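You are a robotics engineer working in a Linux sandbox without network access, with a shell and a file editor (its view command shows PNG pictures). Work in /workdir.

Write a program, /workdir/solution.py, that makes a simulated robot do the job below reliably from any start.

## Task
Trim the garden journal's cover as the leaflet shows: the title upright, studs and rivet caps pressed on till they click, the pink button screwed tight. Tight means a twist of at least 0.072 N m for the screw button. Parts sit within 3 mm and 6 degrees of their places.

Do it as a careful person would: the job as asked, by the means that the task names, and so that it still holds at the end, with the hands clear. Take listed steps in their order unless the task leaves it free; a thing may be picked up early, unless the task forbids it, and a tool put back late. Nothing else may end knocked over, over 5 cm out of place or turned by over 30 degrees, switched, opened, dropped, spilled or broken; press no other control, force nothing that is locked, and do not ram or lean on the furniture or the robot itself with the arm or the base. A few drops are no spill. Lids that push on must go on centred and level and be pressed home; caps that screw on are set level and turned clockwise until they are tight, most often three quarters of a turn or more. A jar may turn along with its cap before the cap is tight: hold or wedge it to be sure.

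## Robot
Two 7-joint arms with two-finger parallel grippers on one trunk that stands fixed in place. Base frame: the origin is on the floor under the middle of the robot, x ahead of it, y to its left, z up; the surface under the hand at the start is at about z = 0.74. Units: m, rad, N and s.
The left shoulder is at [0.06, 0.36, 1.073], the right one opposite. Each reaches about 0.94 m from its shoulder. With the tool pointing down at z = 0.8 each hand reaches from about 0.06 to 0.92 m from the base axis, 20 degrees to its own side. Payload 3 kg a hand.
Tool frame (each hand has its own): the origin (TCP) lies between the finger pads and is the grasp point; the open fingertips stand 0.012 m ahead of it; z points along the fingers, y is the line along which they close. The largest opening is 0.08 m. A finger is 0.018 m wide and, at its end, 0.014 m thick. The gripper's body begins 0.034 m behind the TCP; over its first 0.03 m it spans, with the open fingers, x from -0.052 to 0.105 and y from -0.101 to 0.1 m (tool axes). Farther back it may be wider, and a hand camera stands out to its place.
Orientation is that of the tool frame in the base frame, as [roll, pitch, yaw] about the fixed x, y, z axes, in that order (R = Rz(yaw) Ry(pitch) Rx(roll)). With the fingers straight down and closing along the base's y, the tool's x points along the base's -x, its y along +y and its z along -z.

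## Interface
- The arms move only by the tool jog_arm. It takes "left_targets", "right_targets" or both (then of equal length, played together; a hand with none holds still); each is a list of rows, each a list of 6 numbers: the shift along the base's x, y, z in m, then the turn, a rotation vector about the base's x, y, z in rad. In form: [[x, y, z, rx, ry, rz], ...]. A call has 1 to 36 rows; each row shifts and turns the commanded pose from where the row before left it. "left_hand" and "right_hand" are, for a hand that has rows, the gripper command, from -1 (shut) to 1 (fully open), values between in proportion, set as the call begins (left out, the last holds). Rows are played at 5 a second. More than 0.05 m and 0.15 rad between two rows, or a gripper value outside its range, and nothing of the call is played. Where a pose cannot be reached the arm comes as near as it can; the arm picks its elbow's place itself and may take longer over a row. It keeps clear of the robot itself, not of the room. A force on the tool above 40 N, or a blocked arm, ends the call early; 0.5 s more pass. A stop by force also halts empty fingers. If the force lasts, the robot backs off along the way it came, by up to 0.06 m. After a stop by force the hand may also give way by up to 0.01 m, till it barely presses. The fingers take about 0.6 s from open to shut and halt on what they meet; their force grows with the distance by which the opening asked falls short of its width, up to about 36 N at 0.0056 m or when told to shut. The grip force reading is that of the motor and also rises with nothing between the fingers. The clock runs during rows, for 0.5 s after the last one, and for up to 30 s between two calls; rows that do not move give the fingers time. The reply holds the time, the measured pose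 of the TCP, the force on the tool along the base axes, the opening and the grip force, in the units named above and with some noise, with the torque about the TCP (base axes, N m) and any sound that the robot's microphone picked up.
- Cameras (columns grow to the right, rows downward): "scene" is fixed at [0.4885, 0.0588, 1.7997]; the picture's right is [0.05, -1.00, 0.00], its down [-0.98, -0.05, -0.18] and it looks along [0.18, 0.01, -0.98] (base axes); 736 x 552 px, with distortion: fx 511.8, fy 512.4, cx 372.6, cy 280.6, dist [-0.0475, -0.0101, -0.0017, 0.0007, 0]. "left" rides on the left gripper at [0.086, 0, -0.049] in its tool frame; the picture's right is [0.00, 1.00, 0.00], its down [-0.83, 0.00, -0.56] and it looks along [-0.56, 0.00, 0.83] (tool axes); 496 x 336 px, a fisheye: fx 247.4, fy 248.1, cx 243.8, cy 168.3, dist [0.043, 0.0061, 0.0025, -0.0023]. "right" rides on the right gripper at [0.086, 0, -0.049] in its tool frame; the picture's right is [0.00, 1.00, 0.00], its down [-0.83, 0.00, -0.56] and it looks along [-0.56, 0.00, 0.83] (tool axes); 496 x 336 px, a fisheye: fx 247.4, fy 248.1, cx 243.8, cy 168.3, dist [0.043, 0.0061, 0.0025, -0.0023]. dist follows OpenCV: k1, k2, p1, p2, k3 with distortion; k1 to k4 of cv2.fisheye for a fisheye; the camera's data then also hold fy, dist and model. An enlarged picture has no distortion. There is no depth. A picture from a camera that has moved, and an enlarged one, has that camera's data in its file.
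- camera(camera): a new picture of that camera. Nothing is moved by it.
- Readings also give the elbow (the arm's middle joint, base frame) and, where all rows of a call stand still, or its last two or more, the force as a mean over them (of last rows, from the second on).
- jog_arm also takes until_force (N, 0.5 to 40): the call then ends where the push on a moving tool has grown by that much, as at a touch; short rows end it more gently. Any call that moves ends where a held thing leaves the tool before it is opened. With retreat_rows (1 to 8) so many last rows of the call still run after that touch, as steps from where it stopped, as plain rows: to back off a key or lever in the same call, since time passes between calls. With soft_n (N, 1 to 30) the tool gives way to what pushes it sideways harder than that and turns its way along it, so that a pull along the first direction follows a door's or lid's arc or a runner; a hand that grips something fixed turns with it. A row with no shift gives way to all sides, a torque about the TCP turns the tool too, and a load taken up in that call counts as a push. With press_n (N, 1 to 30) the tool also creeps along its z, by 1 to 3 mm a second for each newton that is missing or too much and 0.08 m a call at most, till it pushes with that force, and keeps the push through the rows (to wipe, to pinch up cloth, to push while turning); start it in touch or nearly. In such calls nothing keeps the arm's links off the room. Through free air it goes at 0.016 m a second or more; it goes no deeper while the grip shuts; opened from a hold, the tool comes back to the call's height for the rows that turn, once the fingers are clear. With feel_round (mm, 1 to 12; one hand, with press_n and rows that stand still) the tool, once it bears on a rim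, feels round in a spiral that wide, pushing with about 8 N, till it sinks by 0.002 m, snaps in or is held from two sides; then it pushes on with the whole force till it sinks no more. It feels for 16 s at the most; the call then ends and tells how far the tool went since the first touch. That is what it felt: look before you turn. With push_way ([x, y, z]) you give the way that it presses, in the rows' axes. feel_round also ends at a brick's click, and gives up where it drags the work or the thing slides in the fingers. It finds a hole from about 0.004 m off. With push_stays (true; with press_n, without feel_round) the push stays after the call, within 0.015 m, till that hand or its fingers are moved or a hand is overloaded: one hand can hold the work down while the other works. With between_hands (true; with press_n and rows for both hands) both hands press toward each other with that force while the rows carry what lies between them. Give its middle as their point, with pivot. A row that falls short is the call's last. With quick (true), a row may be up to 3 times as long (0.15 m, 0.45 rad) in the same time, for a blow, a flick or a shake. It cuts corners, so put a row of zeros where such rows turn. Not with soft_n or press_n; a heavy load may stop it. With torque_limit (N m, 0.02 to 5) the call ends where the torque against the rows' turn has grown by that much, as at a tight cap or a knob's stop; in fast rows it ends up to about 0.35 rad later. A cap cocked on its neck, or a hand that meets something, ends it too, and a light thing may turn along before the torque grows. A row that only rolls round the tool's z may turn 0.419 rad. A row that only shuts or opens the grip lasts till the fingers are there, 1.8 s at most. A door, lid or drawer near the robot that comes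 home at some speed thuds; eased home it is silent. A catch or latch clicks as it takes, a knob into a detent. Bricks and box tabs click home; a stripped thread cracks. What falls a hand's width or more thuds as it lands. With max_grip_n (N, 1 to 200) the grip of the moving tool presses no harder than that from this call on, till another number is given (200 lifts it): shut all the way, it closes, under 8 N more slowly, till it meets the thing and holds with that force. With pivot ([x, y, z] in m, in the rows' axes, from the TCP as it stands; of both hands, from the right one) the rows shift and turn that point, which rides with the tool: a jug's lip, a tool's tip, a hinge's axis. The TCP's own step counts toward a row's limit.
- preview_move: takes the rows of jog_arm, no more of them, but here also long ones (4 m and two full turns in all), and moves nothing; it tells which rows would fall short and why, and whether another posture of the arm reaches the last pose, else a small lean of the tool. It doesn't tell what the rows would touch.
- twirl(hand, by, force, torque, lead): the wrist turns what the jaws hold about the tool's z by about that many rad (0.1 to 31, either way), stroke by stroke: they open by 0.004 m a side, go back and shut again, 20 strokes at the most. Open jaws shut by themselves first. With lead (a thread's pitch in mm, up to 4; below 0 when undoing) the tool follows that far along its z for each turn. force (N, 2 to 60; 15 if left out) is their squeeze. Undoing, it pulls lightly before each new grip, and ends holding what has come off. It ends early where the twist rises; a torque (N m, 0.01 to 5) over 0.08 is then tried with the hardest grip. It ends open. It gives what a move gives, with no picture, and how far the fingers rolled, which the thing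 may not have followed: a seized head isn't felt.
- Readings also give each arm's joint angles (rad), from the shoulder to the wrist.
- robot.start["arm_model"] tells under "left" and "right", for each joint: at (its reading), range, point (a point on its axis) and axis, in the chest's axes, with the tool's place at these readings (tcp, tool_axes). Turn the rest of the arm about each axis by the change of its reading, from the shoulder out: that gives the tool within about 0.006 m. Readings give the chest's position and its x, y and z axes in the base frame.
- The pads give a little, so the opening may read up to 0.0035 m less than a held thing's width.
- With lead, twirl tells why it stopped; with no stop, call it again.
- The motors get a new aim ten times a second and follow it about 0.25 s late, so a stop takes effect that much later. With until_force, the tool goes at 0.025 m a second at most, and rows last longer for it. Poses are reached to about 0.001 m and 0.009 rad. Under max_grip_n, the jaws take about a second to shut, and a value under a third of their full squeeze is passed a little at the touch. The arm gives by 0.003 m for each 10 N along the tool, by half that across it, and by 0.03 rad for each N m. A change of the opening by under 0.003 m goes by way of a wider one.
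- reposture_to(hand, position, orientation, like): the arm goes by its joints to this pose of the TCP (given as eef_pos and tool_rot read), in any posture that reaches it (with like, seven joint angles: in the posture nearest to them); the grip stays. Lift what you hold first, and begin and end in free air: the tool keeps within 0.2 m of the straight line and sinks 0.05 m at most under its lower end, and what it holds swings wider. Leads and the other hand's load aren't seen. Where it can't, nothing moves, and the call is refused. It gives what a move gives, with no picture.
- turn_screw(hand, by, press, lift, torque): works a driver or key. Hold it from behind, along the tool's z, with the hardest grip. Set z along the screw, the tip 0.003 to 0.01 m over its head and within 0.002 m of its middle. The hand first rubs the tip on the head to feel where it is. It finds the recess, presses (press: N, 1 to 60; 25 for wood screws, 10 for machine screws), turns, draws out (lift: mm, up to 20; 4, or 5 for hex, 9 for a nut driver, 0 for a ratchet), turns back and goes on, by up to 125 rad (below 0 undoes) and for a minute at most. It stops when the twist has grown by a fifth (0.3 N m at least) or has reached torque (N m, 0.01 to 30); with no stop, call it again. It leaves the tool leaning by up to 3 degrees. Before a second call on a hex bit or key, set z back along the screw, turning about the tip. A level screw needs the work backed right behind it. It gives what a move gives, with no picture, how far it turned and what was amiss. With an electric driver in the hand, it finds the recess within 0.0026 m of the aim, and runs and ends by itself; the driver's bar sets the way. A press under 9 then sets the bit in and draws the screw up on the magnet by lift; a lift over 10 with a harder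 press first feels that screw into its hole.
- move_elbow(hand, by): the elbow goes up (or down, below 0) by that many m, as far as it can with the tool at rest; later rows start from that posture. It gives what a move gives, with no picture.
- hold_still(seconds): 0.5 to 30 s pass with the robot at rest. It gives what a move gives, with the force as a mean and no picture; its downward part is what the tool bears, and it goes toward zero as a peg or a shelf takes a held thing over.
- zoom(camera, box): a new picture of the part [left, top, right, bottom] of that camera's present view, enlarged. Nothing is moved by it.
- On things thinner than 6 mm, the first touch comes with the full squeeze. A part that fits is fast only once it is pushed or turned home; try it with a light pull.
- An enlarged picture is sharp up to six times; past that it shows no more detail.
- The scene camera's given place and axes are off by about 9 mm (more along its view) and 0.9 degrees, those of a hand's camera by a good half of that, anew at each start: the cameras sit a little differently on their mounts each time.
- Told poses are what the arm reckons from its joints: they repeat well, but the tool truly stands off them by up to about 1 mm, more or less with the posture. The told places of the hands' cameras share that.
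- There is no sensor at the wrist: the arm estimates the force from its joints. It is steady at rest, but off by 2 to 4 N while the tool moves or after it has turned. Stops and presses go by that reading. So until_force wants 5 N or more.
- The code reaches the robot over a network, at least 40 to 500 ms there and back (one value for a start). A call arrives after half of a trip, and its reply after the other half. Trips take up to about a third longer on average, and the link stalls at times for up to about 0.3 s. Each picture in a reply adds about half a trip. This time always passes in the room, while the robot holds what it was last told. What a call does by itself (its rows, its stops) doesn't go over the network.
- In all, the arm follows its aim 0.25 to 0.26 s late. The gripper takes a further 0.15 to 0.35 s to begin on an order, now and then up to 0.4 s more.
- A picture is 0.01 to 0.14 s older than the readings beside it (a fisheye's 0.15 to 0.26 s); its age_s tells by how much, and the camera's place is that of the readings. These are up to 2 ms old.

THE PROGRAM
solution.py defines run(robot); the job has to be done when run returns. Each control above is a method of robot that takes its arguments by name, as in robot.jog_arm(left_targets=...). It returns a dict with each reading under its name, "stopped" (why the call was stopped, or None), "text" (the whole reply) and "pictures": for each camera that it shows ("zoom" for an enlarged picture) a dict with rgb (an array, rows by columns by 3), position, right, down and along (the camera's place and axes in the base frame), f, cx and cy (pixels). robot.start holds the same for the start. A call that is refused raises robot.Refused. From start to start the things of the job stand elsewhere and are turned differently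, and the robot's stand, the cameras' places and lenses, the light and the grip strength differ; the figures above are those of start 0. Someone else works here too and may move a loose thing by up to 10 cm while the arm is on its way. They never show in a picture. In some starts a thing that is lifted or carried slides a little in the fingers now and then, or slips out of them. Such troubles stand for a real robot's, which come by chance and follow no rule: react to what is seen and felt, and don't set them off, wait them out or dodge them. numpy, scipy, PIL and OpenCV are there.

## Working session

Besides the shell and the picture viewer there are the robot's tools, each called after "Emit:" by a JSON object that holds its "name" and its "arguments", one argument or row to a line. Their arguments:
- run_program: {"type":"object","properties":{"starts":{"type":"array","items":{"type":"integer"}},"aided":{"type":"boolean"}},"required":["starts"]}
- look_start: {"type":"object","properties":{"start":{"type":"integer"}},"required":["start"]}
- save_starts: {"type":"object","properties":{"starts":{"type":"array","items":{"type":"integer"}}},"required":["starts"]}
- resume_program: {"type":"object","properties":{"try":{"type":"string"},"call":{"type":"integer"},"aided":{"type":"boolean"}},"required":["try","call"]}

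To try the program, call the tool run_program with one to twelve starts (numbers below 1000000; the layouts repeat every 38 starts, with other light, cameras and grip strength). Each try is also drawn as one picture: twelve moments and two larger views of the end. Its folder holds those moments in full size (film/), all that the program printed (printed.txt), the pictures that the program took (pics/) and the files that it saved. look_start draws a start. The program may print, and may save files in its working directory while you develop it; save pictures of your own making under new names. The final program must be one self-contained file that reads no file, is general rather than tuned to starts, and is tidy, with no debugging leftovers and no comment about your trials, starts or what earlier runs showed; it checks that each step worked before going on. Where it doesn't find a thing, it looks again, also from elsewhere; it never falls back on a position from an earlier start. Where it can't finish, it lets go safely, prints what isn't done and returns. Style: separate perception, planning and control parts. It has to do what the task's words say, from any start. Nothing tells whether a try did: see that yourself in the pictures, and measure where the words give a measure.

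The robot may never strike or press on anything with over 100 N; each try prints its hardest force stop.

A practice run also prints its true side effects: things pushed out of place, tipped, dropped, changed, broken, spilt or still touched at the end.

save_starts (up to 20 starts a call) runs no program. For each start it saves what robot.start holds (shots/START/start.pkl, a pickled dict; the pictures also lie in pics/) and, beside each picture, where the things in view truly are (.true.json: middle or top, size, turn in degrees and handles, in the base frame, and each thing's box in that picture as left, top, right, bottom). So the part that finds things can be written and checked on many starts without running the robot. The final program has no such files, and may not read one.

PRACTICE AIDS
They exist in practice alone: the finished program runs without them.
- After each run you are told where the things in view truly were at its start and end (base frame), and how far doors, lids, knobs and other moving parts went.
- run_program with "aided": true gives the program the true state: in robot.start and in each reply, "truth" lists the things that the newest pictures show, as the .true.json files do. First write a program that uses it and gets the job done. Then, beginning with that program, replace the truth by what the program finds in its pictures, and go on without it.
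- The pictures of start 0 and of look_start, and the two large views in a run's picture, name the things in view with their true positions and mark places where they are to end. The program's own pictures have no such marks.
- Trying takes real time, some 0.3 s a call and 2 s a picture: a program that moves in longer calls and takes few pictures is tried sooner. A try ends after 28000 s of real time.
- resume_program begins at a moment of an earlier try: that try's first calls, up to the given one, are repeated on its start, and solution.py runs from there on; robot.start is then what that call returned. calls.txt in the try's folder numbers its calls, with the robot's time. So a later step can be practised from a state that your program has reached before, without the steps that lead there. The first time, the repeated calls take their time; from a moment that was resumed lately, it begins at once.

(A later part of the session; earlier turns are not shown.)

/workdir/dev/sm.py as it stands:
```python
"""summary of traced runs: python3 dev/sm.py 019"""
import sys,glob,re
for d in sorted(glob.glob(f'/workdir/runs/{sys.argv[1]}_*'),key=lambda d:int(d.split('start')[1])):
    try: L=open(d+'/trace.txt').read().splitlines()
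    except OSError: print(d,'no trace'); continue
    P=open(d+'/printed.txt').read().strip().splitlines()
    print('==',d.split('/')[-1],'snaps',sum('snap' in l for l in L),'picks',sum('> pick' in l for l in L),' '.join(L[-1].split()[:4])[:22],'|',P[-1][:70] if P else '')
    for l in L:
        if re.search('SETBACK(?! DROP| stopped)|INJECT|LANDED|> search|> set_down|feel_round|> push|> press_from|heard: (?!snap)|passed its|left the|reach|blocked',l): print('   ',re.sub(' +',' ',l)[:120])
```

Emit:
{"name": "run_program", "arguments": {
  "starts": [79,82,76,77,78,80,81,83,84,85,86,87]
}}

```text
start 79: the program ran to its end; ended at 1952 s after 770 calls; force stops 0; side effects: none; picture: runs/025_start79/film.png
truly, at the start (base frame, m): title card middle [0.855, 0.315, 0.758], turned -86.0 degrees; label frame middle [0.79, 0.311, 0.759], turned -86.0 degrees; lace rosette middle [0.716, 0.341, 0.759], turned -86.0 degrees; copper bezel middle [0.721, 0.258, 0.76], turned -86.0 degrees; key charm middle [0.755, -0.185, 0.759], turned -91.0 degrees; corner stud middle [0.507, -0.101, 0.746], turned -120.0 degrees; corner stud middle [0.852, -0.3, 0.746], turned -59.0 degrees; corner stud middle [0.539, 0.053, 0.746], turned 44.0 degrees; corner stud middle [0.773, -0.1, 0.746], turned 78.0 degrees; rivet cap middle [0.869, -0.068, 0.745], turned -56.0 degrees; rivet cap middle [0.686, -0.105, 0.745], turned 19.0 degrees; rivet cap middle [0.814, -0.116, 0.745], turned -165.0 degrees; screw button middle [0.884, 0.044, 0.748], turned -69.0 degrees; charm rest middle [0.755, -0.184, 0.751], turned -91.0 degrees; garden journal middle [0.74, 0.1, 0.774], turned -90.0 degrees; peg board middle [0.783, 0.31, 0.751], turned -86.0 degrees
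truly, at the end (base frame, m): title card middle [0.79, 0.095, 0.783], turned -90.0 degrees; label frame middle [0.789, 0.095, 0.787], turned 90.0 degrees; lace rosette middle [0.731, 0.096, 0.784], turned -60.0 degrees; copper bezel middle [0.731, 0.095, 0.789], turned -108.0 degrees; key charm middle [0.677, 0.093, 0.784], turned -90.0 degrees; corner stud middle [0.507, -0.101, 0.746], turned -120.0 degrees; corner stud middle [0.852, -0.3, 0.746], turned -59.0 degrees; corner stud middle [0.539, 0.053, 0.746], turned 44.0 degrees; corner stud middle [0.773, -0.1, 0.746], turned 78.0 degrees; rivet cap middle [0.79, 0.061, 0.795], turned -167.0 degrees; rivet cap middle [0.79, 0.131, 0.795], turned 40.0 degrees; rivet cap middle [0.678, 0.12, 0.792], turned -105.0 degrees; screw button middle [0.884, 0.044, 0.748], turned -69.0 degrees
Setback: the part did not come up with the fingers.
Setback: the arm does not reach the pose.
Setback: the part did not come up with the fingers.
Setback: the arm does not reach the pose.
Setback: no hand can grip the screw button.
Setback: no hand can grip the screw button.
Setback: no hand can grip the screw button.
Setback: no hand can grip the screw button.
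Setback: no hand can grip the screw button.
Setback: no hand can grip the screw button.
Setback: no hand can grip the screw button.
Setback: no hand can grip the screw button.
Not done: screw button (screw); corner stud (head, spine side); corner stud (head, open side); corner stud (foot, spine side); corner stud (foot, open side)

start 82: the program ran to its end; ended at 286 s after 113 calls; force stops 0; side effects: none; picture: runs/025_start82/film.png
truly, at the start (base frame, m): title card middle [0.864, 0.433, 0.758], turned -82.0 degrees; label frame middle [0.8, 0.424, 0.759], turned -82.0 degrees; lace rosette middle [0.724, 0.448, 0.759], turned -82.0 degrees; copper bezel middle [0.736, 0.366, 0.76], turned -82.0 degrees; key charm middle [0.691, -0.009, 0.759], turned -61.0 degrees; corner stud middle [0.7, -0.108, 0.746], turned 79.0 degrees; corner stud middle [0.801, 0.031, 0.746], turned 47.0 degrees; corner stud middle [0.504, -0.075, 0.746], turned -29.0 degrees; corner stud middle [0.815, -0.219, 0.746], turned 44.0 degrees; rivet cap middle [0.675, 0.075, 0.745], turned 14.0 degrees; rivet cap middle [0.697, -0.222, 0.745], turned 171.0 degrees; rivet cap middle [0.635, -0.126, 0.745], turned 76.0 degrees; screw button middle [0.597, 0.017, 0.748], turned 92.0 degrees; peg board middle [0.793, 0.423, 0.751], turned -82.0 degrees; garden journal middle [0.74, 0.2, 0.774], turned -90.0 degrees
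truly, at the end (base frame, m): title card middle [0.6, 0.146, 0.741], turned -74.0 degrees; label frame middle [0.801, 0.424, 0.759], turned -82.0 degrees; lace rosette middle [0.725, 0.448, 0.759], turned -82.0 degrees; copper bezel middle [0.737, 0.366, 0.76], turned -82.0 degrees; key charm middle [0.691, -0.009, 0.759], turned -61.0 degrees; corner stud middle [0.7, -0.108, 0.746], turned 79.0 degrees; corner stud middle [0.801, 0.031, 0.746], turned 47.0 degrees; corner stud middle [0.504, -0.075, 0.746], turned -29.0 degrees; corner stud middle [0.815, -0.219, 0.746], turned 44.0 degrees; rivet cap middle [0.675, 0.075, 0.745], turned 14.0 degrees; rivet cap middle [0.697, -0.222, 0.745], turned 171.0 degrees; rivet cap middle [0.635, -0.126, 0.745], turned 76.0 degrees; screw button middle [0.597, 0.017, 0.748], turned 92.0 degrees
Setback: stopped in row 7 (left hand): the held thing left the tool; the commanded pose is now the measured one.
Setback: no hand can grip the title card.
Setback: no hand can grip the title card.
Setback: no hand can grip the title card.
Setback: no hand can grip the title card.
Setback: no hand can grip the title card.
Setback: no hand can grip the title card.
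Not done: title card (label, spine side and label, open side); label frame (label, spine side and label, open side); key charm (key); rivet cap (label, spine side); rivet cap (label, open side); rivet cap (key); lace rosette (screw); copper bezel (screw); screw button (screw); corner stud (head, spine side); corner stud (head, open side); corner stud (foot, spine side); corner stud (foot, open side)

start 76: the program ran to its end; ended at 970 s after 371 calls; force stops 0; side effects: none; picture: runs/025_start76/film.png
truly, at the start (base frame, m): title card middle [0.811, 0.305, 0.758], turned -91.0 degrees; label frame middle [0.746, 0.307, 0.759], turned -91.0 degrees; lace rosette middle [0.675, 0.343, 0.759], turned -91.0 degrees; copper bezel middle [0.673, 0.26, 0.76], turned -91.0 degrees; key charm middle [0.789, -0.154, 0.759], turned -104.0 degrees; corner stud middle [0.855, -0.237, 0.746], turned -89.0 degrees; corner stud middle [0.57, -0.045, 0.746], turned -159.0 degrees; corner stud middle [0.59, 0.145, 0.746], turned -32.0 degrees; corner stud middle [0.774, -0.347, 0.746], turned 62.0 degrees; rivet cap middle [0.639, -0.264, 0.745], turned 177.0 degrees; rivet cap middle [0.688, -0.268, 0.745], turned 158.0 degrees; screw button middle [0.71, -0.16, 0.748], turned 102.0 degrees; peg board middle [0.739, 0.307, 0.751], turned -91.0 degrees; charm rest middle [0.789, -0.153, 0.751], turned -104.0 degrees; garden journal middle [0.74, 0.05, 0.774], turned -90.0 degrees
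truly, at the end (base frame, m): title card middle [0.79, 0.046, 0.783], turned -90.0 degrees; label frame middle [0.789, 0.045, 0.787], turned -90.0 degrees; lace rosette middle [0.73, 0.046, 0.784], turned -60.0 degrees; copper bezel middle [0.73, 0.045, 0.789], turned -104.0 degrees; key charm middle [0.677, 0.044, 0.784], turned -90.0 degrees; corner stud middle [0.656, 0.1, 0.788], turned -31.0 degrees; corner stud middle [0.824, 0.1, 0.788], turned -70.0 degrees; corner stud middle [0.824, -0.008, 0.788], turned 58.0 degrees; corner stud middle [0.656, -0.008, 0.788], turned 93.0 degrees; rivet cap middle [0.789, 0.011, 0.795], turned 165.0 degrees; rivet cap middle [0.677, 0.07, 0.792], turned -171.0 degrees; rivet cap middle [0.789, 0.081, 0.795], turned -157.0 degrees; screw button middle [0.73, 0.046, 0.8], turned 99.0 degrees
The cover is trimmed.

start 77: the program ran to its end; ended at 873 s after 370 calls; force stops 0; side effects: none; picture: runs/025_start77/film.png
truly, at the start (base frame, m): title card middle [0.672, 0.376, 0.758], turned -103.0 degrees; label frame middle [0.609, 0.39, 0.759], turned -103.0 degrees; lace rosette middle [0.547, 0.441, 0.759], turned -103.0 degrees; copper bezel middle [0.528, 0.36, 0.76], turned -103.0 degrees; key charm middle [0.655, -0.092, 0.759], turned -74.0 degrees; corner stud middle [0.48, -0.112, 0.746], turned 54.0 degrees; corner stud middle [0.765, -0.15, 0.746], turned -96.0 degrees; corner stud middle [0.566, -0.123, 0.746], turned 151.0 degrees; corner stud middle [0.773, -0.035, 0.746], turned -141.0 degrees; rivet cap middle [0.728, -0.001, 0.745], turned -158.0 degrees; rivet cap middle [0.824, -0.032, 0.745], turned 20.0 degrees; rivet cap middle [0.489, 0.177, 0.745], turned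 102.0 degrees; screw button middle [0.655, 0.021, 0.748], turned 40.0 degrees; peg board middle [0.602, 0.392, 0.751], turned -103.0 degrees; garden journal middle [0.69, 0.15, 0.774], turned -90.0 degrees; charm rest middle [0.655, -0.092, 0.751], turned -74.0 degrees
truly, at the end (base frame, m): title card middle [0.739, 0.146, 0.783], turned -90.0 degrees; label frame middle [0.739, 0.146, 0.787], turned -90.0 degrees; lace rosette middle [0.68, 0.146, 0.784], turned -90.0 degrees; copper bezel middle [0.68, 0.147, 0.789], turned -116.0 degrees; key charm middle [0.627, 0.145, 0.784], turned -90.0 degrees; corner stud middle [0.774, 0.092, 0.788], turned 74.0 degrees; corner stud middle [0.606, 0.092, 0.788], turned -65.0 degrees; corner stud middle [0.606, 0.2, 0.788], turned -179.0 degrees; corner stud middle [0.774, 0.2, 0.788], turned 149.0 degrees; rivet cap middle [0.627, 0.17, 0.792], turned -148.0 degrees; rivet cap middle [0.739, 0.181, 0.795], turned 90.0 degrees; rivet cap middle [0.739, 0.111, 0.795], turned 100.0 degrees; screw button middle [0.68, 0.146, 0.8], turned 41.0 degrees; peg board middle [0.602, 0.392, 0.751], turned -103.0 degrees
The cover is trimmed.

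start 78: the program ran to its end; ended at 1096 s after 395 calls; force stops 0; side effects: none; picture: runs/025_start78/film.png
truly, at the start (base frame, m): title card middle [0.774, 0.358, 0.758], turned -95.0 degrees; label frame middle [0.709, 0.364, 0.759], turned -95.0 degrees; lace rosette middle [0.641, 0.406, 0.759], turned -95.0 degrees; copper bezel middle [0.633, 0.323, 0.76], turned -95.0 degrees; key charm middle [0.767, -0.151, 0.759], turned -125.0 degrees; corner stud middle [0.87, -0.183, 0.746], turned 80.0 degrees; corner stud middle [0.504, 0.131, 0.746], turned -72.0 degrees; corner stud middle [0.544, -0.154, 0.746], turned 107.0 degrees; corner stud middle [0.531, 0.011, 0.746], turned 47.0 degrees; rivet cap middle [0.845, 0.097, 0.745], turned -171.0 degrees; rivet cap middle [0.613, -0.097, 0.745], turned -28.0 degrees; rivet cap middle [0.476, -0.073, 0.745], turned -22.0 degrees; screw button middle [0.672, -0.116, 0.748], turned 38.0 degrees; charm rest middle [0.768, -0.15, 0.751], turned -125.0 degrees; peg board middle [0.702, 0.365, 0.751], turned -95.0 degrees; garden journal middle [0.69, 0.1, 0.774], turned -90.0 degrees
truly, at the end (base frame, m): title card middle [0.739, 0.097, 0.783], turned -90.0 degrees; label frame middle [0.74, 0.097, 0.787], turned -90.0 degrees; lace rosette middle [0.68, 0.097, 0.784], turned -90.0 degrees; copper bezel middle [0.681, 0.096, 0.789], turned -122.0 degrees; key charm middle [0.628, 0.096, 0.784], turned -90.0 degrees; corner stud middle [0.607, 0.151, 0.788], turned -179.0 degrees; corner stud middle [0.775, 0.043, 0.788], turned -101.0 degrees; corner stud middle [0.607, 0.043, 0.788], turned 118.0 degrees; corner stud middle [0.775, 0.151, 0.788], turned -28.0 degrees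; rivet cap middle [0.74, 0.132, 0.795], turned -41.0 degrees; rivet cap middle [0.74, 0.062, 0.795], turned -17.0 degrees; rivet cap middle [0.628, 0.121, 0.792], turned -2.0 degrees; screw button middle [0.681, 0.097, 0.8], turned 36.0 degrees
Setback: the part did not come up with the fingers.
The cover is trimmed.

start 80: the program ran to its end; ended at 872 s after 349 calls; force stops 0; side effects: none; picture: runs/025_start80/film.png
truly, at the start (base frame, m): title card middle [0.688, 0.295, 0.758], turned -112.0 degrees; label frame middle [0.628, 0.319, 0.759], turned -112.0 degrees; lace rosette middle [0.573, 0.378, 0.759], turned -112.0 degrees; copper bezel middle [0.543, 0.301, 0.76], turned -112.0 degrees; key charm middle [0.715, -0.142, 0.759], turned -87.0 degrees; corner stud middle [0.819, -0.252, 0.746], turned 119.0 degrees; corner stud middle [0.452, -0.036, 0.746], turned -67.0 degrees; corner stud middle [0.814, -0.063, 0.746], turned -119.0 degrees; corner stud middle [0.502, -0.09, 0.746], turned -23.0 degrees; rivet cap middle [0.766, -0.258, 0.745], turned -70.0 degrees; rivet cap middle [0.667, -0.046, 0.745], turned 19.0 degrees; rivet cap middle [0.634, -0.068, 0.745], turned -65.0 degrees; screw button middle [0.49, -0.155, 0.748], turned 176.0 degrees; peg board middle [0.621, 0.322, 0.751], turned -112.0 degrees; charm rest middle [0.715, -0.141, 0.751], turned -87.0 degrees; garden journal middle [0.69, 0.1, 0.774], turned -90.0 degrees
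truly, at the end (base frame, m): title card middle [0.739, 0.096, 0.783], turned -90.0 degrees; label frame middle [0.74, 0.095, 0.787], turned -90.0 degrees; lace rosette middle [0.681, 0.096, 0.784], turned -90.0 degrees; copper bezel middle [0.681, 0.095, 0.789], turned -125.0 degrees; key charm middle [0.628, 0.094, 0.784], turned -90.0 degrees; corner stud middle [0.607, 0.042, 0.788], turned 148.0 degrees; corner stud middle [0.775, 0.15, 0.788], turned -77.0 degrees; corner stud middle [0.775, 0.042, 0.788], turned -138.0 degrees; corner stud middle [0.607, 0.15, 0.788], turned -3.0 degrees; rivet cap middle [0.628, 0.12, 0.792], turned -31.0 degrees; rivet cap middle [0.74, 0.131, 0.795], turned 41.0 degrees; rivet cap middle [0.74, 0.061, 0.795], turned -55.0 degrees; screw button middle [0.681, 0.096, 0.8], turned 173.0 degrees; peg board middle [0.621, 0.322, 0.751], turned -112.0 degrees
The cover is trimmed.

start 81: the program ran to its end; ended at 1017 s after 364 calls; force stops 0; side effects: none; picture: runs/025_start81/film.png
truly, at the start (base frame, m): title card middle [0.726, 0.339, 0.758], turned -78.0 degrees; label frame middle [0.662, 0.326, 0.759], turned -78.0 degrees; lace rosette middle [0.585, 0.345, 0.759], turned -78.0 degrees; copper bezel middle [0.602, 0.264, 0.76], turned -78.0 degrees; key charm middle [0.803, -0.168, 0.759], turned -111.0 degrees; corner stud middle [0.629, -0.1, 0.746], turned -110.0 degrees; corner stud middle [0.471, -0.091, 0.746], turned -52.0 degrees; corner stud middle [0.672, -0.317, 0.746], turned -68.0 degrees; corner stud middle [0.824, -0.248, 0.746], turned 8.0 degrees; rivet cap middle [0.721, -0.259, 0.745], turned 64.0 degrees; rivet cap middle [0.734, -0.087, 0.745], turned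 -49.0 degrees; rivet cap middle [0.657, -0.03, 0.745], turned 53.0 degrees; screw button middle [0.677, -0.071, 0.748], turned 67.0 degrees; peg board middle [0.655, 0.324, 0.751], turned -78.0 degrees; charm rest middle [0.804, -0.167, 0.751], turned -111.0 degrees; garden journal middle [0.74, 0.1, 0.774], turned -90.0 degrees
truly, at the end (base frame, m): title card middle [0.789, 0.097, 0.783], turned -90.0 degrees; label frame middle [0.789, 0.096, 0.787], turned -90.0 degrees; lace rosette middle [0.73, 0.097, 0.784], turned -60.0 degrees; copper bezel middle [0.73, 0.097, 0.789], turned -91.0 degrees; key charm middle [0.677, 0.095, 0.784], turned -90.0 degrees; corner stud middle [0.824, 0.151, 0.788], turned -39.0 degrees; corner stud middle [0.824, 0.043, 0.788], turned 8.0 degrees; corner stud middle [0.656, 0.043, 0.788], turned -38.0 degrees; corner stud middle [0.656, 0.151, 0.788], turned 48.0 degrees; rivet cap middle [0.677, 0.121, 0.792], turned 74.0 degrees; rivet cap middle [0.789, 0.132, 0.795], turned -70.0 degrees; rivet cap middle [0.789, 0.062, 0.795], turned 62.0 degrees; screw button middle [0.73, 0.097, 0.8], turned 70.0 degrees; peg board middle [0.655, 0.324, 0.751], turned -78.0 degrees
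The cover is trimmed.

start 83: the program ran to its end; ended at 885 s after 372 calls; force stops 0; side effects: none; picture: runs/025_start83/film.png
truly, at the start (base frame, m): title card middle [0.795, 0.372, 0.758], turned -91.0 degrees; label frame middle [0.73, 0.373, 0.759], turned -91.0 degrees; lace rosette middle [0.658, 0.41, 0.759], turned -91.0 degrees; copper bezel middle [0.657, 0.327, 0.76], turned -91.0 degrees; key charm middle [0.768, -0.015, 0.759], turned -91.0 degrees; corner stud middle [0.566, -0.178, 0.746], turned 161.0 degrees; corner stud middle [0.707, 0.261, 0.746], turned -92.0 degrees; corner stud middle [0.692, -0.118, 0.746], turned 101.0 degrees; corner stud middle [0.828, -0.058, 0.746], turned -11.0 degrees; rivet cap middle [0.819, -0.014, 0.745], turned -175.0 degrees; rivet cap middle [0.505, -0.118, 0.745], turned -117.0 degrees; rivet cap middle [0.536, 0.105, 0.745], turned 51.0 degrees; screw button middle [0.65, -0.081, 0.748], turned 170.0 degrees; charm rest middle [0.768, -0.014, 0.751], turned -91.0 degrees; garden journal middle [0.69, 0.15, 0.774], turned -90.0 degrees; leaflet middle [0.988, 0.053, 0.873], turned -86.0 degrees
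truly, at the end (base frame, m): title card middle [0.739, 0.148, 0.783], turned -90.0 degrees; label frame middle [0.739, 0.147, 0.787], turned -90.0 degrees; lace rosette middle [0.68, 0.147, 0.784], turned -90.0 degrees; copper bezel middle [0.68, 0.147, 0.789], turned -104.0 degrees; key charm middle [0.627, 0.145, 0.784], turned -90.0 degrees; corner stud middle [0.606, 0.093, 0.788], turned 170.0 degrees; corner stud middle [0.774, 0.201, 0.788], turned -111.0 degrees; corner stud middle [0.606, 0.201, 0.788], turned 111.0 degrees; corner stud middle [0.774, 0.093, 0.788], turned -19.0 degrees; rivet cap middle [0.627, 0.171, 0.792], turned -104.0 degrees; rivet cap middle [0.739, 0.182, 0.795], turned -87.0 degrees; rivet cap middle [0.739, 0.112, 0.795], turned 92.0 degrees; screw button middle [0.68, 0.147, 0.8], turned -174.0 degrees
The cover is trimmed.

start 84: the program ran to its end; ended at 889 s after 356 calls; force stops 0; side effects: none; picture: runs/025_start84/film.png
truly, at the start (base frame, m): title card middle [0.789, 0.309, 0.758], turned -76.0 degrees; label frame middle [0.726, 0.293, 0.759], turned -76.0 degrees; lace rosette middle [0.648, 0.31, 0.759], turned -76.0 degrees; copper bezel middle [0.668, 0.229, 0.76], turned -76.0 degrees; key charm middle [0.772, -0.161, 0.759], turned -105.0 degrees; corner stud middle [0.592, -0.126, 0.746], turned 74.0 degrees; corner stud middle [0.455, -0.309, 0.746], turned -106.0 degrees; corner stud middle [0.643, -0.203, 0.746], turned -166.0 degrees; corner stud middle [0.834, -0.163, 0.746], turned 141.0 degrees; rivet cap middle [0.769, -0.246, 0.745], turned -50.0 degrees; rivet cap middle [0.812, -0.238, 0.745], turned -69.0 degrees; rivet cap middle [0.469, -0.239, 0.745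], turned 88.0 degrees; screw button middle [0.635, -0.264, 0.748], turned 18.0 degrees; garden journal middle [0.69, 0.0, 0.774], turned -90.0 degrees; peg board middle [0.719, 0.292, 0.751], turned -76.0 degrees; charm rest middle [0.772, -0.16, 0.751], turned -105.0 degrees
truly, at the end (base frame, m): title card middle [0.739, -0.004, 0.783], turned -90.0 degrees; label frame middle [0.74, -0.003, 0.787], turned -89.0 degrees; lace rosette middle [0.682, -0.003, 0.784], turned -60.0 degrees; copper bezel middle [0.681, -0.004, 0.789], turned -97.0 degrees; key charm middle [0.627, -0.005, 0.784], turned -90.0 degrees; corner stud middle [0.775, 0.051, 0.788], turned 64.0 degrees; corner stud middle [0.607, -0.057, 0.788], turned -87.0 degrees; corner stud middle [0.775, -0.057, 0.788], turned -126.0 degrees; corner stud middle [0.607, 0.051, 0.788], turned -159.0 degrees; rivet cap middle [0.74, -0.038, 0.795], turned -31.0 degrees; rivet cap middle [0.628, 0.021, 0.792], turned -40.0 degrees; rivet cap middle [0.74, 0.032, 0.795], turned 106.0 degrees; screw button middle [0.681, -0.003, 0.8], turned 36.0 degrees
The cover is trimmed.

start 85: the program ran to its end; ended at 859 s after 351 calls; force stops 0; side effects: none; picture: runs/025_start85/film.png
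truly, at the start (base frame, m): title card middle [0.731, 0.343, 0.758], turned -90.0 degrees; label frame middle [0.666, 0.343, 0.759], turned -90.0 degrees; lace rosette middle [0.594, 0.379, 0.759], turned -90.0 degrees; copper bezel middle [0.594, 0.296, 0.76], turned -90.0 degrees; key charm middle [0.634, -0.12, 0.759], turned -115.0 degrees; corner stud middle [0.621, 0.232, 0.746], turned -157.0 degrees; corner stud middle [0.515, 0.101, 0.746], turned -36.0 degrees; corner stud middle [0.691, -0.032, 0.746], turned 38.0 degrees; corner stud middle [0.774, -0.022, 0.746], turned -130.0 degrees; rivet cap middle [0.73, -0.096, 0.745], turned -179.0 degrees; rivet cap middle [0.794, -0.092, 0.745], turned -25.0 degrees; rivet cap middle [0.591, -0.041, 0.745], turned 101.0 degrees; screw button middle [0.825, -0.136, 0.748], turned -120.0 degrees; charm rest middle [0.634, -0.119, 0.751], turned -115.0 degrees; peg board middle [0.659, 0.343, 0.751], turned -90.0 degrees; garden journal middle [0.69, 0.1, 0.774], turned -90.0 degrees
truly, at the end (base frame, m): title card middle [0.74, 0.095, 0.783], turned -90.0 degrees; label frame middle [0.74, 0.095, 0.787], turned -90.0 degrees; lace rosette middle [0.68, 0.096, 0.784], turned -90.0 degrees; copper bezel middle [0.68, 0.096, 0.789], turned -113.0 degrees; key charm middle [0.628, 0.094, 0.784], turned -90.0 degrees; corner stud middle [0.775, 0.042, 0.788], turned -179.0 degrees; corner stud middle [0.775, 0.15, 0.788], turned -104.0 degrees; corner stud middle [0.607, 0.15, 0.788], turned 48.0 degrees; corner stud middle [0.607, 0.042, 0.788], turned -75.0 degrees; rivet cap middle [0.628, 0.12, 0.792], turned -160.0 degrees; rivet cap middle [0.74, 0.061, 0.795], turned -43.0 degrees; rivet cap middle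 [0.74, 0.131, 0.795], turned 120.0 degrees; screw button middle [0.681, 0.096, 0.8], turned -93.0 degrees; peg board middle [0.659, 0.343, 0.751], turned -90.0 degrees
The cover is trimmed.

start 86: the program ran to its end; ended at 1062 s after 388 calls; force stops 0; side effects: none; picture: runs/025_start86/film.png
truly, at the start (base frame, m): title card middle [0.804, 0.412, 0.758], turned -74.0 degrees; label frame middle [0.742, 0.395, 0.759], turned -74.0 degrees; lace rosette middle [0.663, 0.409, 0.759], turned -74.0 degrees; copper bezel middle [0.685, 0.329, 0.76], turned -74.0 degrees; key charm middle [0.642, -0.124, 0.759], turned -118.0 degrees; corner stud middle [0.81, 0.017, 0.746], turned 25.0 degrees; corner stud middle [0.523, -0.043, 0.746], turned -159.0 degrees; corner stud middle [0.726, 0.021, 0.746], turned 154.0 degrees; corner stud middle [0.573, -0.163, 0.746], turned 171.0 degrees; rivet cap middle [0.625, -0.201, 0.745], turned 87.0 degrees; rivet cap middle [0.827, -0.077, 0.745], turned -62.0 degrees; rivet cap middle [0.477, -0.234, 0.745], turned -166.0 degrees; screw button middle [0.394, -0.144, 0.748], turned 49.0 degrees; charm rest middle [0.642, -0.124, 0.751], turned -118.0 degrees; garden journal middle [0.69, 0.15, 0.774], turned -90.0 degrees; peg board middle [0.735, 0.393, 0.751], turned -74.0 degrees
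truly, at the end (base frame, m): title card middle [0.74, 0.147, 0.783], turned -90.0 degrees; label frame middle [0.74, 0.146, 0.787], turned -90.0 degrees; lace rosette middle [0.681, 0.147, 0.784], turned -60.0 degrees; copper bezel middle [0.68, 0.147, 0.789], turned -93.0 degrees; key charm middle [0.628, 0.145, 0.784], turned -90.0 degrees; corner stud middle [0.775, 0.092, 0.788], turned -15.0 degrees; corner stud middle [0.607, 0.2, 0.788], turned -129.0 degrees; corner stud middle [0.775, 0.2, 0.788], turned 123.0 degrees; corner stud middle [0.607, 0.092, 0.788], turned -177.0 degrees; rivet cap middle [0.74, 0.181, 0.795], turned 77.0 degrees; rivet cap middle [0.74, 0.111, 0.795], turned -41.0 degrees; rivet cap middle [0.628, 0.17, 0.792], turned -156.0 degrees; screw button middle [0.681, 0.146, 0.8], turned 78.0 degrees
  results = [sum_labels(input * grids[dir].astype(float), labels, index) / normalizer
Setback: stopped in row 10 (right hand): the held thing left the tool; the commanded pose is now the measured one.
Setback: no hand can grip the corner stud.
Setback: no hand can grip the corner stud.
The cover is trimmed.

start 87: the program ran to its end; ended at 912 s after 374 calls; force stops 0; side effects: none; picture: runs/025_start87/film.png
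truly, at the start (base frame, m): title card middle [0.67, 0.28, 0.758], turned -56.0 degrees; label frame middle [0.617, 0.243, 0.759], turned -56.0 degrees; lace rosette middle [0.537, 0.232, 0.759], turned -56.0 degrees; copper bezel middle [0.584, 0.163, 0.76], turned -56.0 degrees; key charm middle [0.748, -0.256, 0.759], turned -119.0 degrees; corner stud middle [0.585, -0.32, 0.746], turned -116.0 degrees; corner stud middle [0.607, -0.185, 0.746], turned -25.0 degrees; corner stud middle [0.689, -0.162, 0.746], turned 76.0 degrees; corner stud middle [0.628, -0.12, 0.746], turned 71.0 degrees; rivet cap middle [0.831, 0.044, 0.745], turned 29.0 degrees; rivet cap middle [0.78, -0.118, 0.745], turned 174.0 degrees; rivet cap middle [0.637, -0.346, 0.745], turned -140.0 degrees; screw button middle [0.846, -0.361, 0.748], turned -16.0 degrees; peg board middle [0.61, 0.239, 0.751], turned -56.0 degrees; charm rest middle [0.749, -0.255, 0.751], turned -119.0 degrees; garden journal middle [0.69, 0.0, 0.774], turned -90.0 degrees
truly, at the end (base frame, m): title card middle [0.74, -0.005, 0.783], turned -90.0 degrees; label frame middle [0.74, -0.005, 0.787], turned -90.0 degrees; lace rosette middle [0.681, -0.004, 0.784], turned -30.0 degrees; copper bezel middle [0.681, -0.005, 0.789], turned -66.0 degrees; key charm middle [0.628, -0.006, 0.784], turned -89.0 degrees; corner stud middle [0.607, -0.058, 0.788], turned -97.0 degrees; corner stud middle [0.775, -0.058, 0.788], turned 15.0 degrees; corner stud middle [0.607, 0.05, 0.788], turned 96.0 degrees; corner stud middle [0.775, 0.05, 0.788], turned 52.0 degrees; rivet cap middle [0.74, 0.031, 0.795], turned -48.0 degrees; rivet cap middle [0.628, 0.02, 0.792], turned -165.0 degrees; rivet cap middle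 [0.74, -0.039, 0.795], turned -121.0 degrees; screw button middle [0.681, -0.004, 0.8], turned 35.0 degrees
The cover is trimmed.
```

```bash
cd /workdir && python3 dev/sm.py 025 | head -90
```

```text
== 025_start76 snaps 7 picks 14 371 970 cpu 127.480982 | The cover is trimmed.
     47 132 > set_down []
== 025_start77 snaps 7 picks 14 370 873 cpu 97.6931355 | The cover is trimmed.
     44 120 > set_down []
     92 212 press [left 10] {'feel_round': 3} -> stopped in row 8 (left hand): it sank and bears again, or is held from two 
== 025_start78 snaps 7 picks 16 395 1096 cpu 99.805258 | The cover is trimmed.
     44 135 > set_down []
     60 189 > set_down []
    347 989 SETBACK the part did not come up with the fingers
== 025_start79 snaps 3 picks 34 770 1952 cpu 409.98266 | Not done: screw button (screw); corner stud (head, spine side); corner
     44 121 > set_down []
     55 158 > push_into_reach [<button P[883.4 43.4 739.1] y0.0 t0.0 s0.78>]
     66 182 > set_down []
     76 228 > push_into_reach [<button P[883.5 43.7 738.3] y0.0 t0.0 s0.70>]
     92 264 > set_down []
    103 306 > push_into_reach [<button P[883.3 43.4 738.3] y0.0 t0.0 s0.54>]
    114 334 > set_down []
    125 375 > push_into_reach [<button P[883.5 43.4 739.1] y0.0 t0.0 s0.75>]
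    142 418 > set_down []
    152 451 > push_into_reach [<button P[883.6 43.8 738.8] y0.0 t0.0 s0.72>]
    171 496 SETBACK the part did not come up with the fingers
    179 512 > push_into_reach [<button P[883.6 43.9 739.4] y0.0 t0.0 s0.78>]
    179 512 > search [label frame]
    204 572 > set_down []
    214 605 > push_into_reach [<button P[883.6 43.8 738.8] y0.0 t0.0 s0.71>]
    233 653 > set_down []
    244 692 > push_into_reach [<button P[883.4 43.6 739.5] y0.0 t0.0 s0.78>]
    262 741 > set_down []
    273 782 > push_into_reach [<button P[883.7 43.6 739.6] y0.0 t0.0 s0.79>]
    280 802 ! right hand out of reach, approached as far as the arm can: row 7 (row 7: joint 1 at its end (1 is at the shoul
    281 803 ! right hand out of reach, approached as far as the arm can: row 1 (row 1: joint 1 at its end (1 is at the shoul
    282 804 ! right hand out of reach, approached as far as the arm can: row 1 (row 1: joint 1 at its end (1 is at the shoul
    283 804 ! right hand out of reach, approached as far as the arm can: row 1 (row 1: joint 1 at its end (1 is at the shoul
    283 804 SETBACK the arm does not reach the pose
    292 830 > push_into_reach [<button P[883.4 43.7 739.3] y0.0 t0.0 s0.76>]
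    312 881 > set_down []
    323 921 > push_into_reach [<button P[883.6 43.5 739. ] y0.0 t0.0 s0.77>]
    341 970 > set_down []
    352 1011 > push_into_reach [<button P[883.5 43.6 739.3] y0.0 t0.0 s0.65>]
    370 1059 > set_down []
    381 1100 > push_into_reach [<button P[883.3 43.5 738.7] y0.0 t0.0 s0.60>]
    401 1151 > set_down []
    412 1189 > push_into_reach [<button P[883.4 43.4 738.5] y0.0 t0.0 s0.67>]
    430 1238 > set_down []
    441 1278 > push_into_reach [<button P[883.3 43.6 738.3] y0.0 t0.0 s0.66>]
    461 1328 > set_down []
    503 1418 SETBACK the part did not come up with the fingers
    506 1421 > search [label frame]
    548 1499 ! right hand out of reach, approached as far as the arm can: row 7 (row 7: joint 1 at its end (1 is at the shou
    550 1500 ! right hand out of reach, approached as far as the arm can: row 1 (row 1: joint 1 at its end (1 is at the shou
    551 1501 ! right hand out of reach, approached as far as the arm can: row 1 (row 1: joint 1 at its end (1 is at the shou
    552 1502 ! right hand out of reach, approached as far as the arm can: row 1 (row 1: joint 1 at its end (1 is at the shou
    552 1502 SETBACK the arm does not reach the pose
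    555 1504 > set_down []
    713 1801 SETBACK no hand can grip the screw button
    721 1822 SETBACK no hand can grip the screw button
    729 1843 SETBACK no hand can grip the screw button
    737 1863 SETBACK no hand can grip the screw button
    745 1884 SETBACK no hand can grip the screw button
    753 1904 SETBACK no hand can grip the screw button
    761 1924 SETBACK no hand can grip the screw button
    769 1945 SETBACK no hand can grip the screw button
== 025_start80 snaps 7 picks 13 349 872 cpu 92.2959524 | The cover is trimmed.
== 025_start81 snaps 7 picks 13 364 1017 cpu 115.53754 | The cover is trimmed.
== 025_start82 snaps 0 picks 8 113 286 cpu 120.938093 | Not done: title card (label, spine side and label, open side); label f
     45 123 > set_down []
     62 162 ! stopped in row 7 (left hand): the held thing left the tool; the commanded pose is now the measured one
     62 162 SETBACK stopped in row 7 (left hand): the held thing left the tool; the commanded pose is now the measured one
     65 164 > search [title card]
     72 184 SETBACK no hand can grip the title card
     80 203 SETBACK no hand can grip the title card
     88 222 SETBACK no hand can grip the title card
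     96 241 SETBACK no hand can grip the title card
    104 260 SETBACK no hand can grip the title card
    112 279 SETBACK no hand can grip the title card
== 025_start83 snaps 7 picks 14 372 885 cpu 102.099278 | The cover is trimmed.
     45 123 > set_down []
== 025_start84 snaps 7 picks 13 356 889 cpu 82.0739740 | The cover is trimmed.
== 025_start85 snaps 7 picks 13 351 859 cpu 88.2939026 | The cover is trimmed.
== 025_start86 snaps 7 picks 16 388 1062 cpu 199.97830 | The cover is trimmed.
    282 753 ! stopped in row 10 (right hand): the held thing left the tool; the commanded pose is now the measured one
    282 753 SETBACK stopped in row 10 (right hand): the held thing left the tool; the commanded pose is now the measured one
    285 756 > search [corner stud]
    293 776 SETBACK no hand can grip the corner stud
    324 890 SETBACK no hand can grip the corner stud
== 025_start87 snaps 7 picks 14 374 912 cpu 102.359321 | The cover is trimmed.
     45 132 > set_down []
```

```bash
cd /workdir && sed -n 1,90p runs/025_start79/trace.txt | cut -c1-200
```

```text
  0     0 > use [right]
  0     0 > use [left]
  7    11   find_journal   -> P[726.9  97.1 782. ] y0.2 t0.0  
 17    32   calibrate   -> P[730.   95.9 781.6] y-0.2 t0.0  
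 17    32 > use [right]
 34    66   calibrate   -> P[730.1  96.4 782.7] y-0.0 t0.0  
 34    66 things <board P[781.7 310.4 740.7] y3.5 t0.0 s0.68> <rest P[ 753.4 -185.1  740.7] y89.3 t0.0 s0.49> <card P[853.6 314.7 757.7] y93.5 t0.0 s0.80> <frame P[789.5 309.3 757.7] y93.0 t0.0 s0.54>
 34    66 > use [right]
 34    66 > examine [<cap P[865.8 -66.9 740.7] y0.0 t0.0 s0.63> 3.491]
 39   103   measure   -> <cap P[869.4 -67.  739. ] y-0.9 t2.1 s0.91>  
 39   103 > pick [<grip c6.1 P[867.9 -67.7 754.4] y30.0 t150.0 o26>]
 39   103 > use [right]
 42   117   feel_to [right 0.7544 0.005]  -> 0.0007417 @[867.8 -68.2 755.1] F[0.6, 0.7, 1.7] 
 44   121   feel_to [right 0.7691 0.004]  -> 0.0001 @[867.7 -67.8 769. ] F[0.0, -1.3, -0.8] 
 44   121 > set_down []
 47   131   feel_to [right 0.7569 0.005]  -> 9.39e-06 @[600.5 -58.1 756.9] F[-0.1, -0.1, 0.6] 
 49   135 > use [left]
 50   145 > examine [<button P[880.8  45.9 740.7] y-0.0 t0.0 s0.72> -0.3653]
 55   158   measure   -> <button P[882.6  43.3 739.2] y0.2 t6.1 s0.78>  
 55   158 > push_into_reach [<button P[883.4  43.4 739.1] y0.0 t0.0 s0.78>]
 55   158 > use [left]
 55   158 > examine [<frame P[789.5 309.3 757.7] y93.0 t0.0 s0.54> 1.623]
 60   168   measure   -> <frame P[789.9 309.9 756.7] y93.3 t0.9 s0.86>  
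 60   168 > pick [<grip c0.6 P[787.8 348.5 765.1] y-85.6 t124.7 o42>]
 60   168 > use [left]
 64   178   feel_to [left 0.7651 0.005]  -> 0.0003344 @[788.1 348.6 765.4] F[-1.2, -0.5, 0.6] 
 66   182   feel_to [left 0.7794 0.004]  -> 0.0003 @[788.2 348.1 779.1] F[0.5, 0.6, -0.6] 
 66   182 > set_down []
 69   208   feel_to [left 0.7557 0.005]  -> 0.0001333 @[413.9 -37.5 755.6] F[1.3, 1.0, -0.2] 
 71   212 > use [left]
 71   212 > examine [<button P[883.4  43.4 739.1] y0.0 t0.0 s0.78> -0.3668]
 76   228   measure   -> <button P[883.   43.4 738.4] y-0.2 t4.2 s0.70>  
 76   228 > push_into_reach [<button P[883.5  43.7 738.3] y0.0 t0.0 s0.70>]
 76   228 > use [left]
 76   228 > examine [<frame P[420.5  -0.1 739.6] y-100.1 t0.0 s1.00> -1.746]
 81   238   measure   -> <frame P[420.   -0.7 739.3] y79.7 t1.9 s0.80>  
 81   238 > use [right]
 82   243 > examine [<frame P[420.   -0.7 739.3] y79.7 t1.9 s0.80> 1.407]
 87   252   measure   -> <frame P[420.1  -0.3 739.8] y80.0 t0.7 s0.80>  
 87   252 > pick [<grip c1.7 P[426.6  37.2 756.5] y-100.8 t130.1 o42>]
 87   252 > use [right]
 90   260   feel_to [right 0.7565 0.005]  -> 0.00034 @[426.9  37.2 756.8] F[-1.1, 0.5, -1.0] 
 92   264   feel_to [right 0.7708 0.004]  -> 0.0004 @[426.9  36.9 770.4] F[0.6, 0.3, -3.6] 
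 92   264 > set_down []
 95   280   feel_to [right 0.7578 0.005]  -> 0.0001054 @[413.6  37.8 757.9] F[1.2, -0.8, 0.5] 
 97   284 > use [left]
 98   294 > examine [<button P[883.5  43.7 738.3] y0.0 t0.0 s0.70> -0.3665]
103   306   measure   -> <button P[882.7  43.2 738.4] y0.2 t4.5 s0.54>  
103   306 > push_into_reach [<button P[883.3  43.4 738.3] y0.0 t0.0 s0.54>]
103   306 > use [right]
104   313 > examine [<frame P[420.3   0.2 740.7] y100.0 t0.0 s1.00> 1.744]
109   322   measure   -> <frame P[419.9   0.1 740.1] y99.7 t0.6 s0.78>  
109   322 > pick [<grip c1.6 P[413.4  37.6 756.4] y-81.1 t130.1 o42>]
109   322 > use [right]
112   331   feel_to [right 0.7564 0.005]  -> 0.0003618 @[413.4  38.1 756.8] F[0.3, 0.4, 1.7] 
114   334   feel_to [right 0.7708 0.004]  -> 0.0002 @[413.5  38.4 770.6] F[-1.3, -0.1, -4.0] 
114   334 > set_down []
117   350   feel_to [right 0.7575 0.005]  -> 0.0002149 @[427.5  38.3 757.7] F[1.3, 0.4, 1.2] 
119   354 > use [left]
120   363 > examine [<button P[883.3  43.4 738.3] y0.0 t0.0 s0.54> -0.3669]
125   375   measure   -> <button P[882.9  43.3 739.1] y0.6 t4.8 s0.75>  
125   375 > push_into_reach [<button P[883.5  43.4 739.1] y0.0 t0.0 s0.75>]
125   375 > use [left]
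125   375 > examine [<frame P[420.8   0.4 740.7] y80.1 t0.0 s1.00> -1.744]
130   386   measure   -> <frame P[421.1   0.2 739.5] y79.9 t0.4 s0.85>  
130   386 > use [right]
131   390 > examine [<frame P[421.1   0.2 739.5] y79.9 t0.4 s0.85> 1.394]
136   399   measure   -> <frame P[420.7   0.4 740.3] y80.2 t1.1 s0.77>  
136   399 > pick [<grip c1.6 P[414.1 -37.  756.7] y81.5 t130.2 o42>]
136   399 > use [left]
140   414   feel_to [left 0.7567 0.005]  -> 0.000217 @[414.2 -36.8 756.5] F[-0.1, 1.2, -0.1] 
142   418   feel_to [left 0.7705 0.004]  -> 0.0001 @[414.5 -36.8 770.6] F[-0.3, -1.2, -0.7] 
142   418 > set_down []
145   432   feel_to [left 0.7562 0.005]  -> 0.0002042 @[412.9 -37.5 756.4] F[1.1, -3.1, 0.8] 
147   436 > use [left]
147   436 > examine [<button P[883.5  43.4 739.1] y0.0 t0.0 s0.75> -0.3668]
152   451   measure   -> <button P[883.   43.6 738.8] y0.2 t4.0 s0.72>  
152   451 > push_into_reach [<button P[883.6  43.8 738.8] y0.0 t0.0 s0.72>]
152   451 > use [left]
152   451 > examine [<frame P[419.4  -0.3 739.6] y79.9 t0.0 s1.00> -1.747]
157   460   measure   -> <frame P[419.1  -0.2 739.3] y80.0 t0.1 s0.89>  
157   460 > use [right]
158   465 > examine [<frame P[419.1  -0.2 739.3] y80.0 t0.1 s0.89> 1.396]
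163   473   measure   -> <frame P[419.    0.1 739.8] y80.3 t1.1 s0.77>  
163   473 > pick [<grip c1.7 P[412.4 -37.3 756.7] y81.5 t130.3 o42>]
163   473 > use [left]
168   490   feel_to [left 0.7567 0.005]  -> 0.0005087 @[412.5 -37.7 757.2] F[0.6, 0.2, 0.3] 
171   496 SETBACK the part did not come up with the fingers
173   498   feel_to [left 0.8376 0.005]  -> 0.0003831 @[412.3 -37.9 838. ] F[-0.3, -0.9, 0.0] 
174   498 > use [left]
```

```bash
cd /workdir && grep -n -i "button\|push" runs/021_start3/trace.txt | cut -c1-220 | head -20; grep -n -i "button\|push" runs/020_start3/trace.txt | cut -c1-220 | head; cat dev/ld.py dev/mont.py
```

```text
7: 34    69 things <board P[782.1 310.  740.5] y3.6 t0.0 s0.67> <rest P[ 753.7 -184.5  740.5] y89.1 t0.0 s0.54> <card P[854.6 314.6 757.5] y93.5 t0.0 s0.74> <frame P[789.9 310.  757.5] y93.8 t0.0 s0.49> <charm P[ 754.7 -
18: 50   148 > examine [<button P[883.8  44.4 740.5] y-0.1 t0.0 s0.72> -0.3657]
19: 55   162   measure   -> <button P[883.6  44.6 740.7] y-0.9 t3.0 s0.67>  ERR [-0.1  0.3  0.7] yaw -0.0 tilt 3/0
20: 55   162 > push_into_reach [<button P[883.9  44.3 740.7] y0.0 t0.0 s0.67>]
29: 72   220   push_to   -> <button P[890.9  70.2 740.8] y-0.1 t0.0 s0.74>  ERR [-0.1  0.2  0.8] yaw 0.0 tilt 0/0
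31: 78   232   push_to   -> <button P[899.1  92.9 740.8] y0.0 t0.0 s0.70>  ERR [ 0.1 -0.1  0.8] yaw -0.0 tilt 0/0
33: 84   244   push_to   -> <button P[910.2 115.4 740.8] y-0.0 t0.0 s0.67>  ERR [0.2 0.4 0.8] yaw -0.0 tilt 0/0
35: 90   256   push_to   -> <button P[902.1 141.  740.8] y-0.0 t0.0 s0.71>  ERR [ 0.1 -0.   0.8] yaw 0.0 tilt 0/0
37: 96   268   push_to   -> <button P[892.  163.  740.8] y0.0 t0.0 s0.63>  ERR [0.  1.  0.8] yaw 0.0 tilt 0/0
41:101   282 > examine [<button P[892.  163.  740.8] y0.0 t0.0 s0.63> -0.5236]
42:106   292   measure   -> <button P[891.9 162.4 740.6] y-1.4 t2.0 s0.71>  ERR [0.1 0.6 0.6] yaw 0.0 tilt 2/0
7: 34    69 things <board P[781.9 309.7 740.6] y3.7 t0.0 s0.67> <rest P[ 754.1 -184.5  740.6] y89.1 t0.0 s0.55> <card P[854.3 314.4 757.6] y93.6 t0.0 s0.73> <frame P[789.6 309.8 757.6] y93.8 t0.0 s0.48> <charm P[ 755.  -
30: 66   179 > examine [<button P[883.4  43.4 740.6] y-0.0 t0.0 s0.70> -0.3669]
31: 69   186 SETBACK the screw button is not where it was seen
34: 72   189 > examine [<button P[883.2  44.5 740.9] y-0.0 t0.0 s0.64> -0.3658]
35: 75   195 SETBACK the screw button is not where it was seen
38: 78   198 > examine [<button P[883.5  44.5 740.9] y0.1 t0.0 s0.60> -0.3657]
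39: 81   204 SETBACK the screw button is not where it was seen
42: 84   207 > examine [<button P[883.5  44.5 740.9] y0.0 t0.0 s0.64> -0.3657]
43: 87   213 SETBACK the screw button is not where it was seen
46: 90   217 > examine [<button P[883.5  44.5 740.9] y0.1 t0.0 s0.65> -0.3657]
import sys,pickle,time
sys.path.insert(0,'/workdir/dev')
from sol import *
import sol
from mont import mont
np.set_printoptions(precision=2,suppress=True,linewidth=190)
STARTS=(1,3,6,11,13,15,17,18)
def load(s,run='009'):
    st=pickle.load(open(f'/workdir/shots/{s}/start.pkl','rb')); L=pickle.load(open(f'/workdir/runs/{run}_start{s}/log.pkl','rb'))
    cams={k:Camera(st['pictures'][k],Pose(np.array(st[k+'_eef_pos']),Rotation.from_euler('xyz',st[k+'_tool_rot']).as_matrix())) for k in('left','right')}
    V=[]
    for l in L:
        v=View(l['pic'],cams[l['side']],Pose(l['pos'],l['R']),l['open']); v.l=l; v.side=l['side']; v.tag=l['tag']; V.append(v)
    for k in cams: cams[k].table_tones=np.median(np.concatenate([v.tones[v.clear>0] for v in V if v.tag=='S' and v.side==k]),axis=0)
    T={(t['name'],*t['centre']):t for l in L for t in l['truth']}
    return cams,V,list(T.values())
K={k.name:k for k in (CARD,FRAME,KEY,ROSETTE,BEZEL,CAP,STUD,BUTTON)}
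def tpose(t):
    p=Pose.level([*t['centre'][:2],t['foot_top_z'][0]],t['yaw']*DEG)
    return p@Pose.level([-25.4*MM,0,0]) if 'key' in t['name'] else p
def draw(v,items,im=None,col=(0,255,0)):
    im=v.rgb.copy() if im is None else im
    for shape,pose in items:
        for u in v.project(world_edges(v,shape,pose)[0]): cv2.circle(im,tuple((np.clip(u,-999,999)*16).astype(int).tolist()),10,col,-1,16,4)
    return im
import sys
from PIL import Image, ImageDraw
def mont(files,out,cols=2,scale=1.0,label=True):
    ims=[Image.open(f).convert('RGB') if isinstance(f,str) else Image.fromarray(f) for f in files]
    ims=[i.resize((int(i.width*scale),int(i.height*scale)),Image.LANCZOS) for i in ims]
    w=max(i.width for i in ims);h=max(i.height for i in ims)
    rows=(len(ims)+cols-1)//cols
    M=Image.new('RGB',(w*cols,h*rows))
    d=ImageDraw.Draw(M)
    for k,i in enumerate(ims):
        M.paste(i,((k%cols)*w,(k//cols)*h))
        if label and isinstance(files[k],str): d.text(((k%cols)*w+3,(k//cols)*h+3),files[k][-34:],fill=(255,255,0))
    M.save(out)
if __name__=='__main__':
    mont(sys.argv[4:],sys.argv[1],int(sys.argv[2]),float(sys.argv[3]))
```

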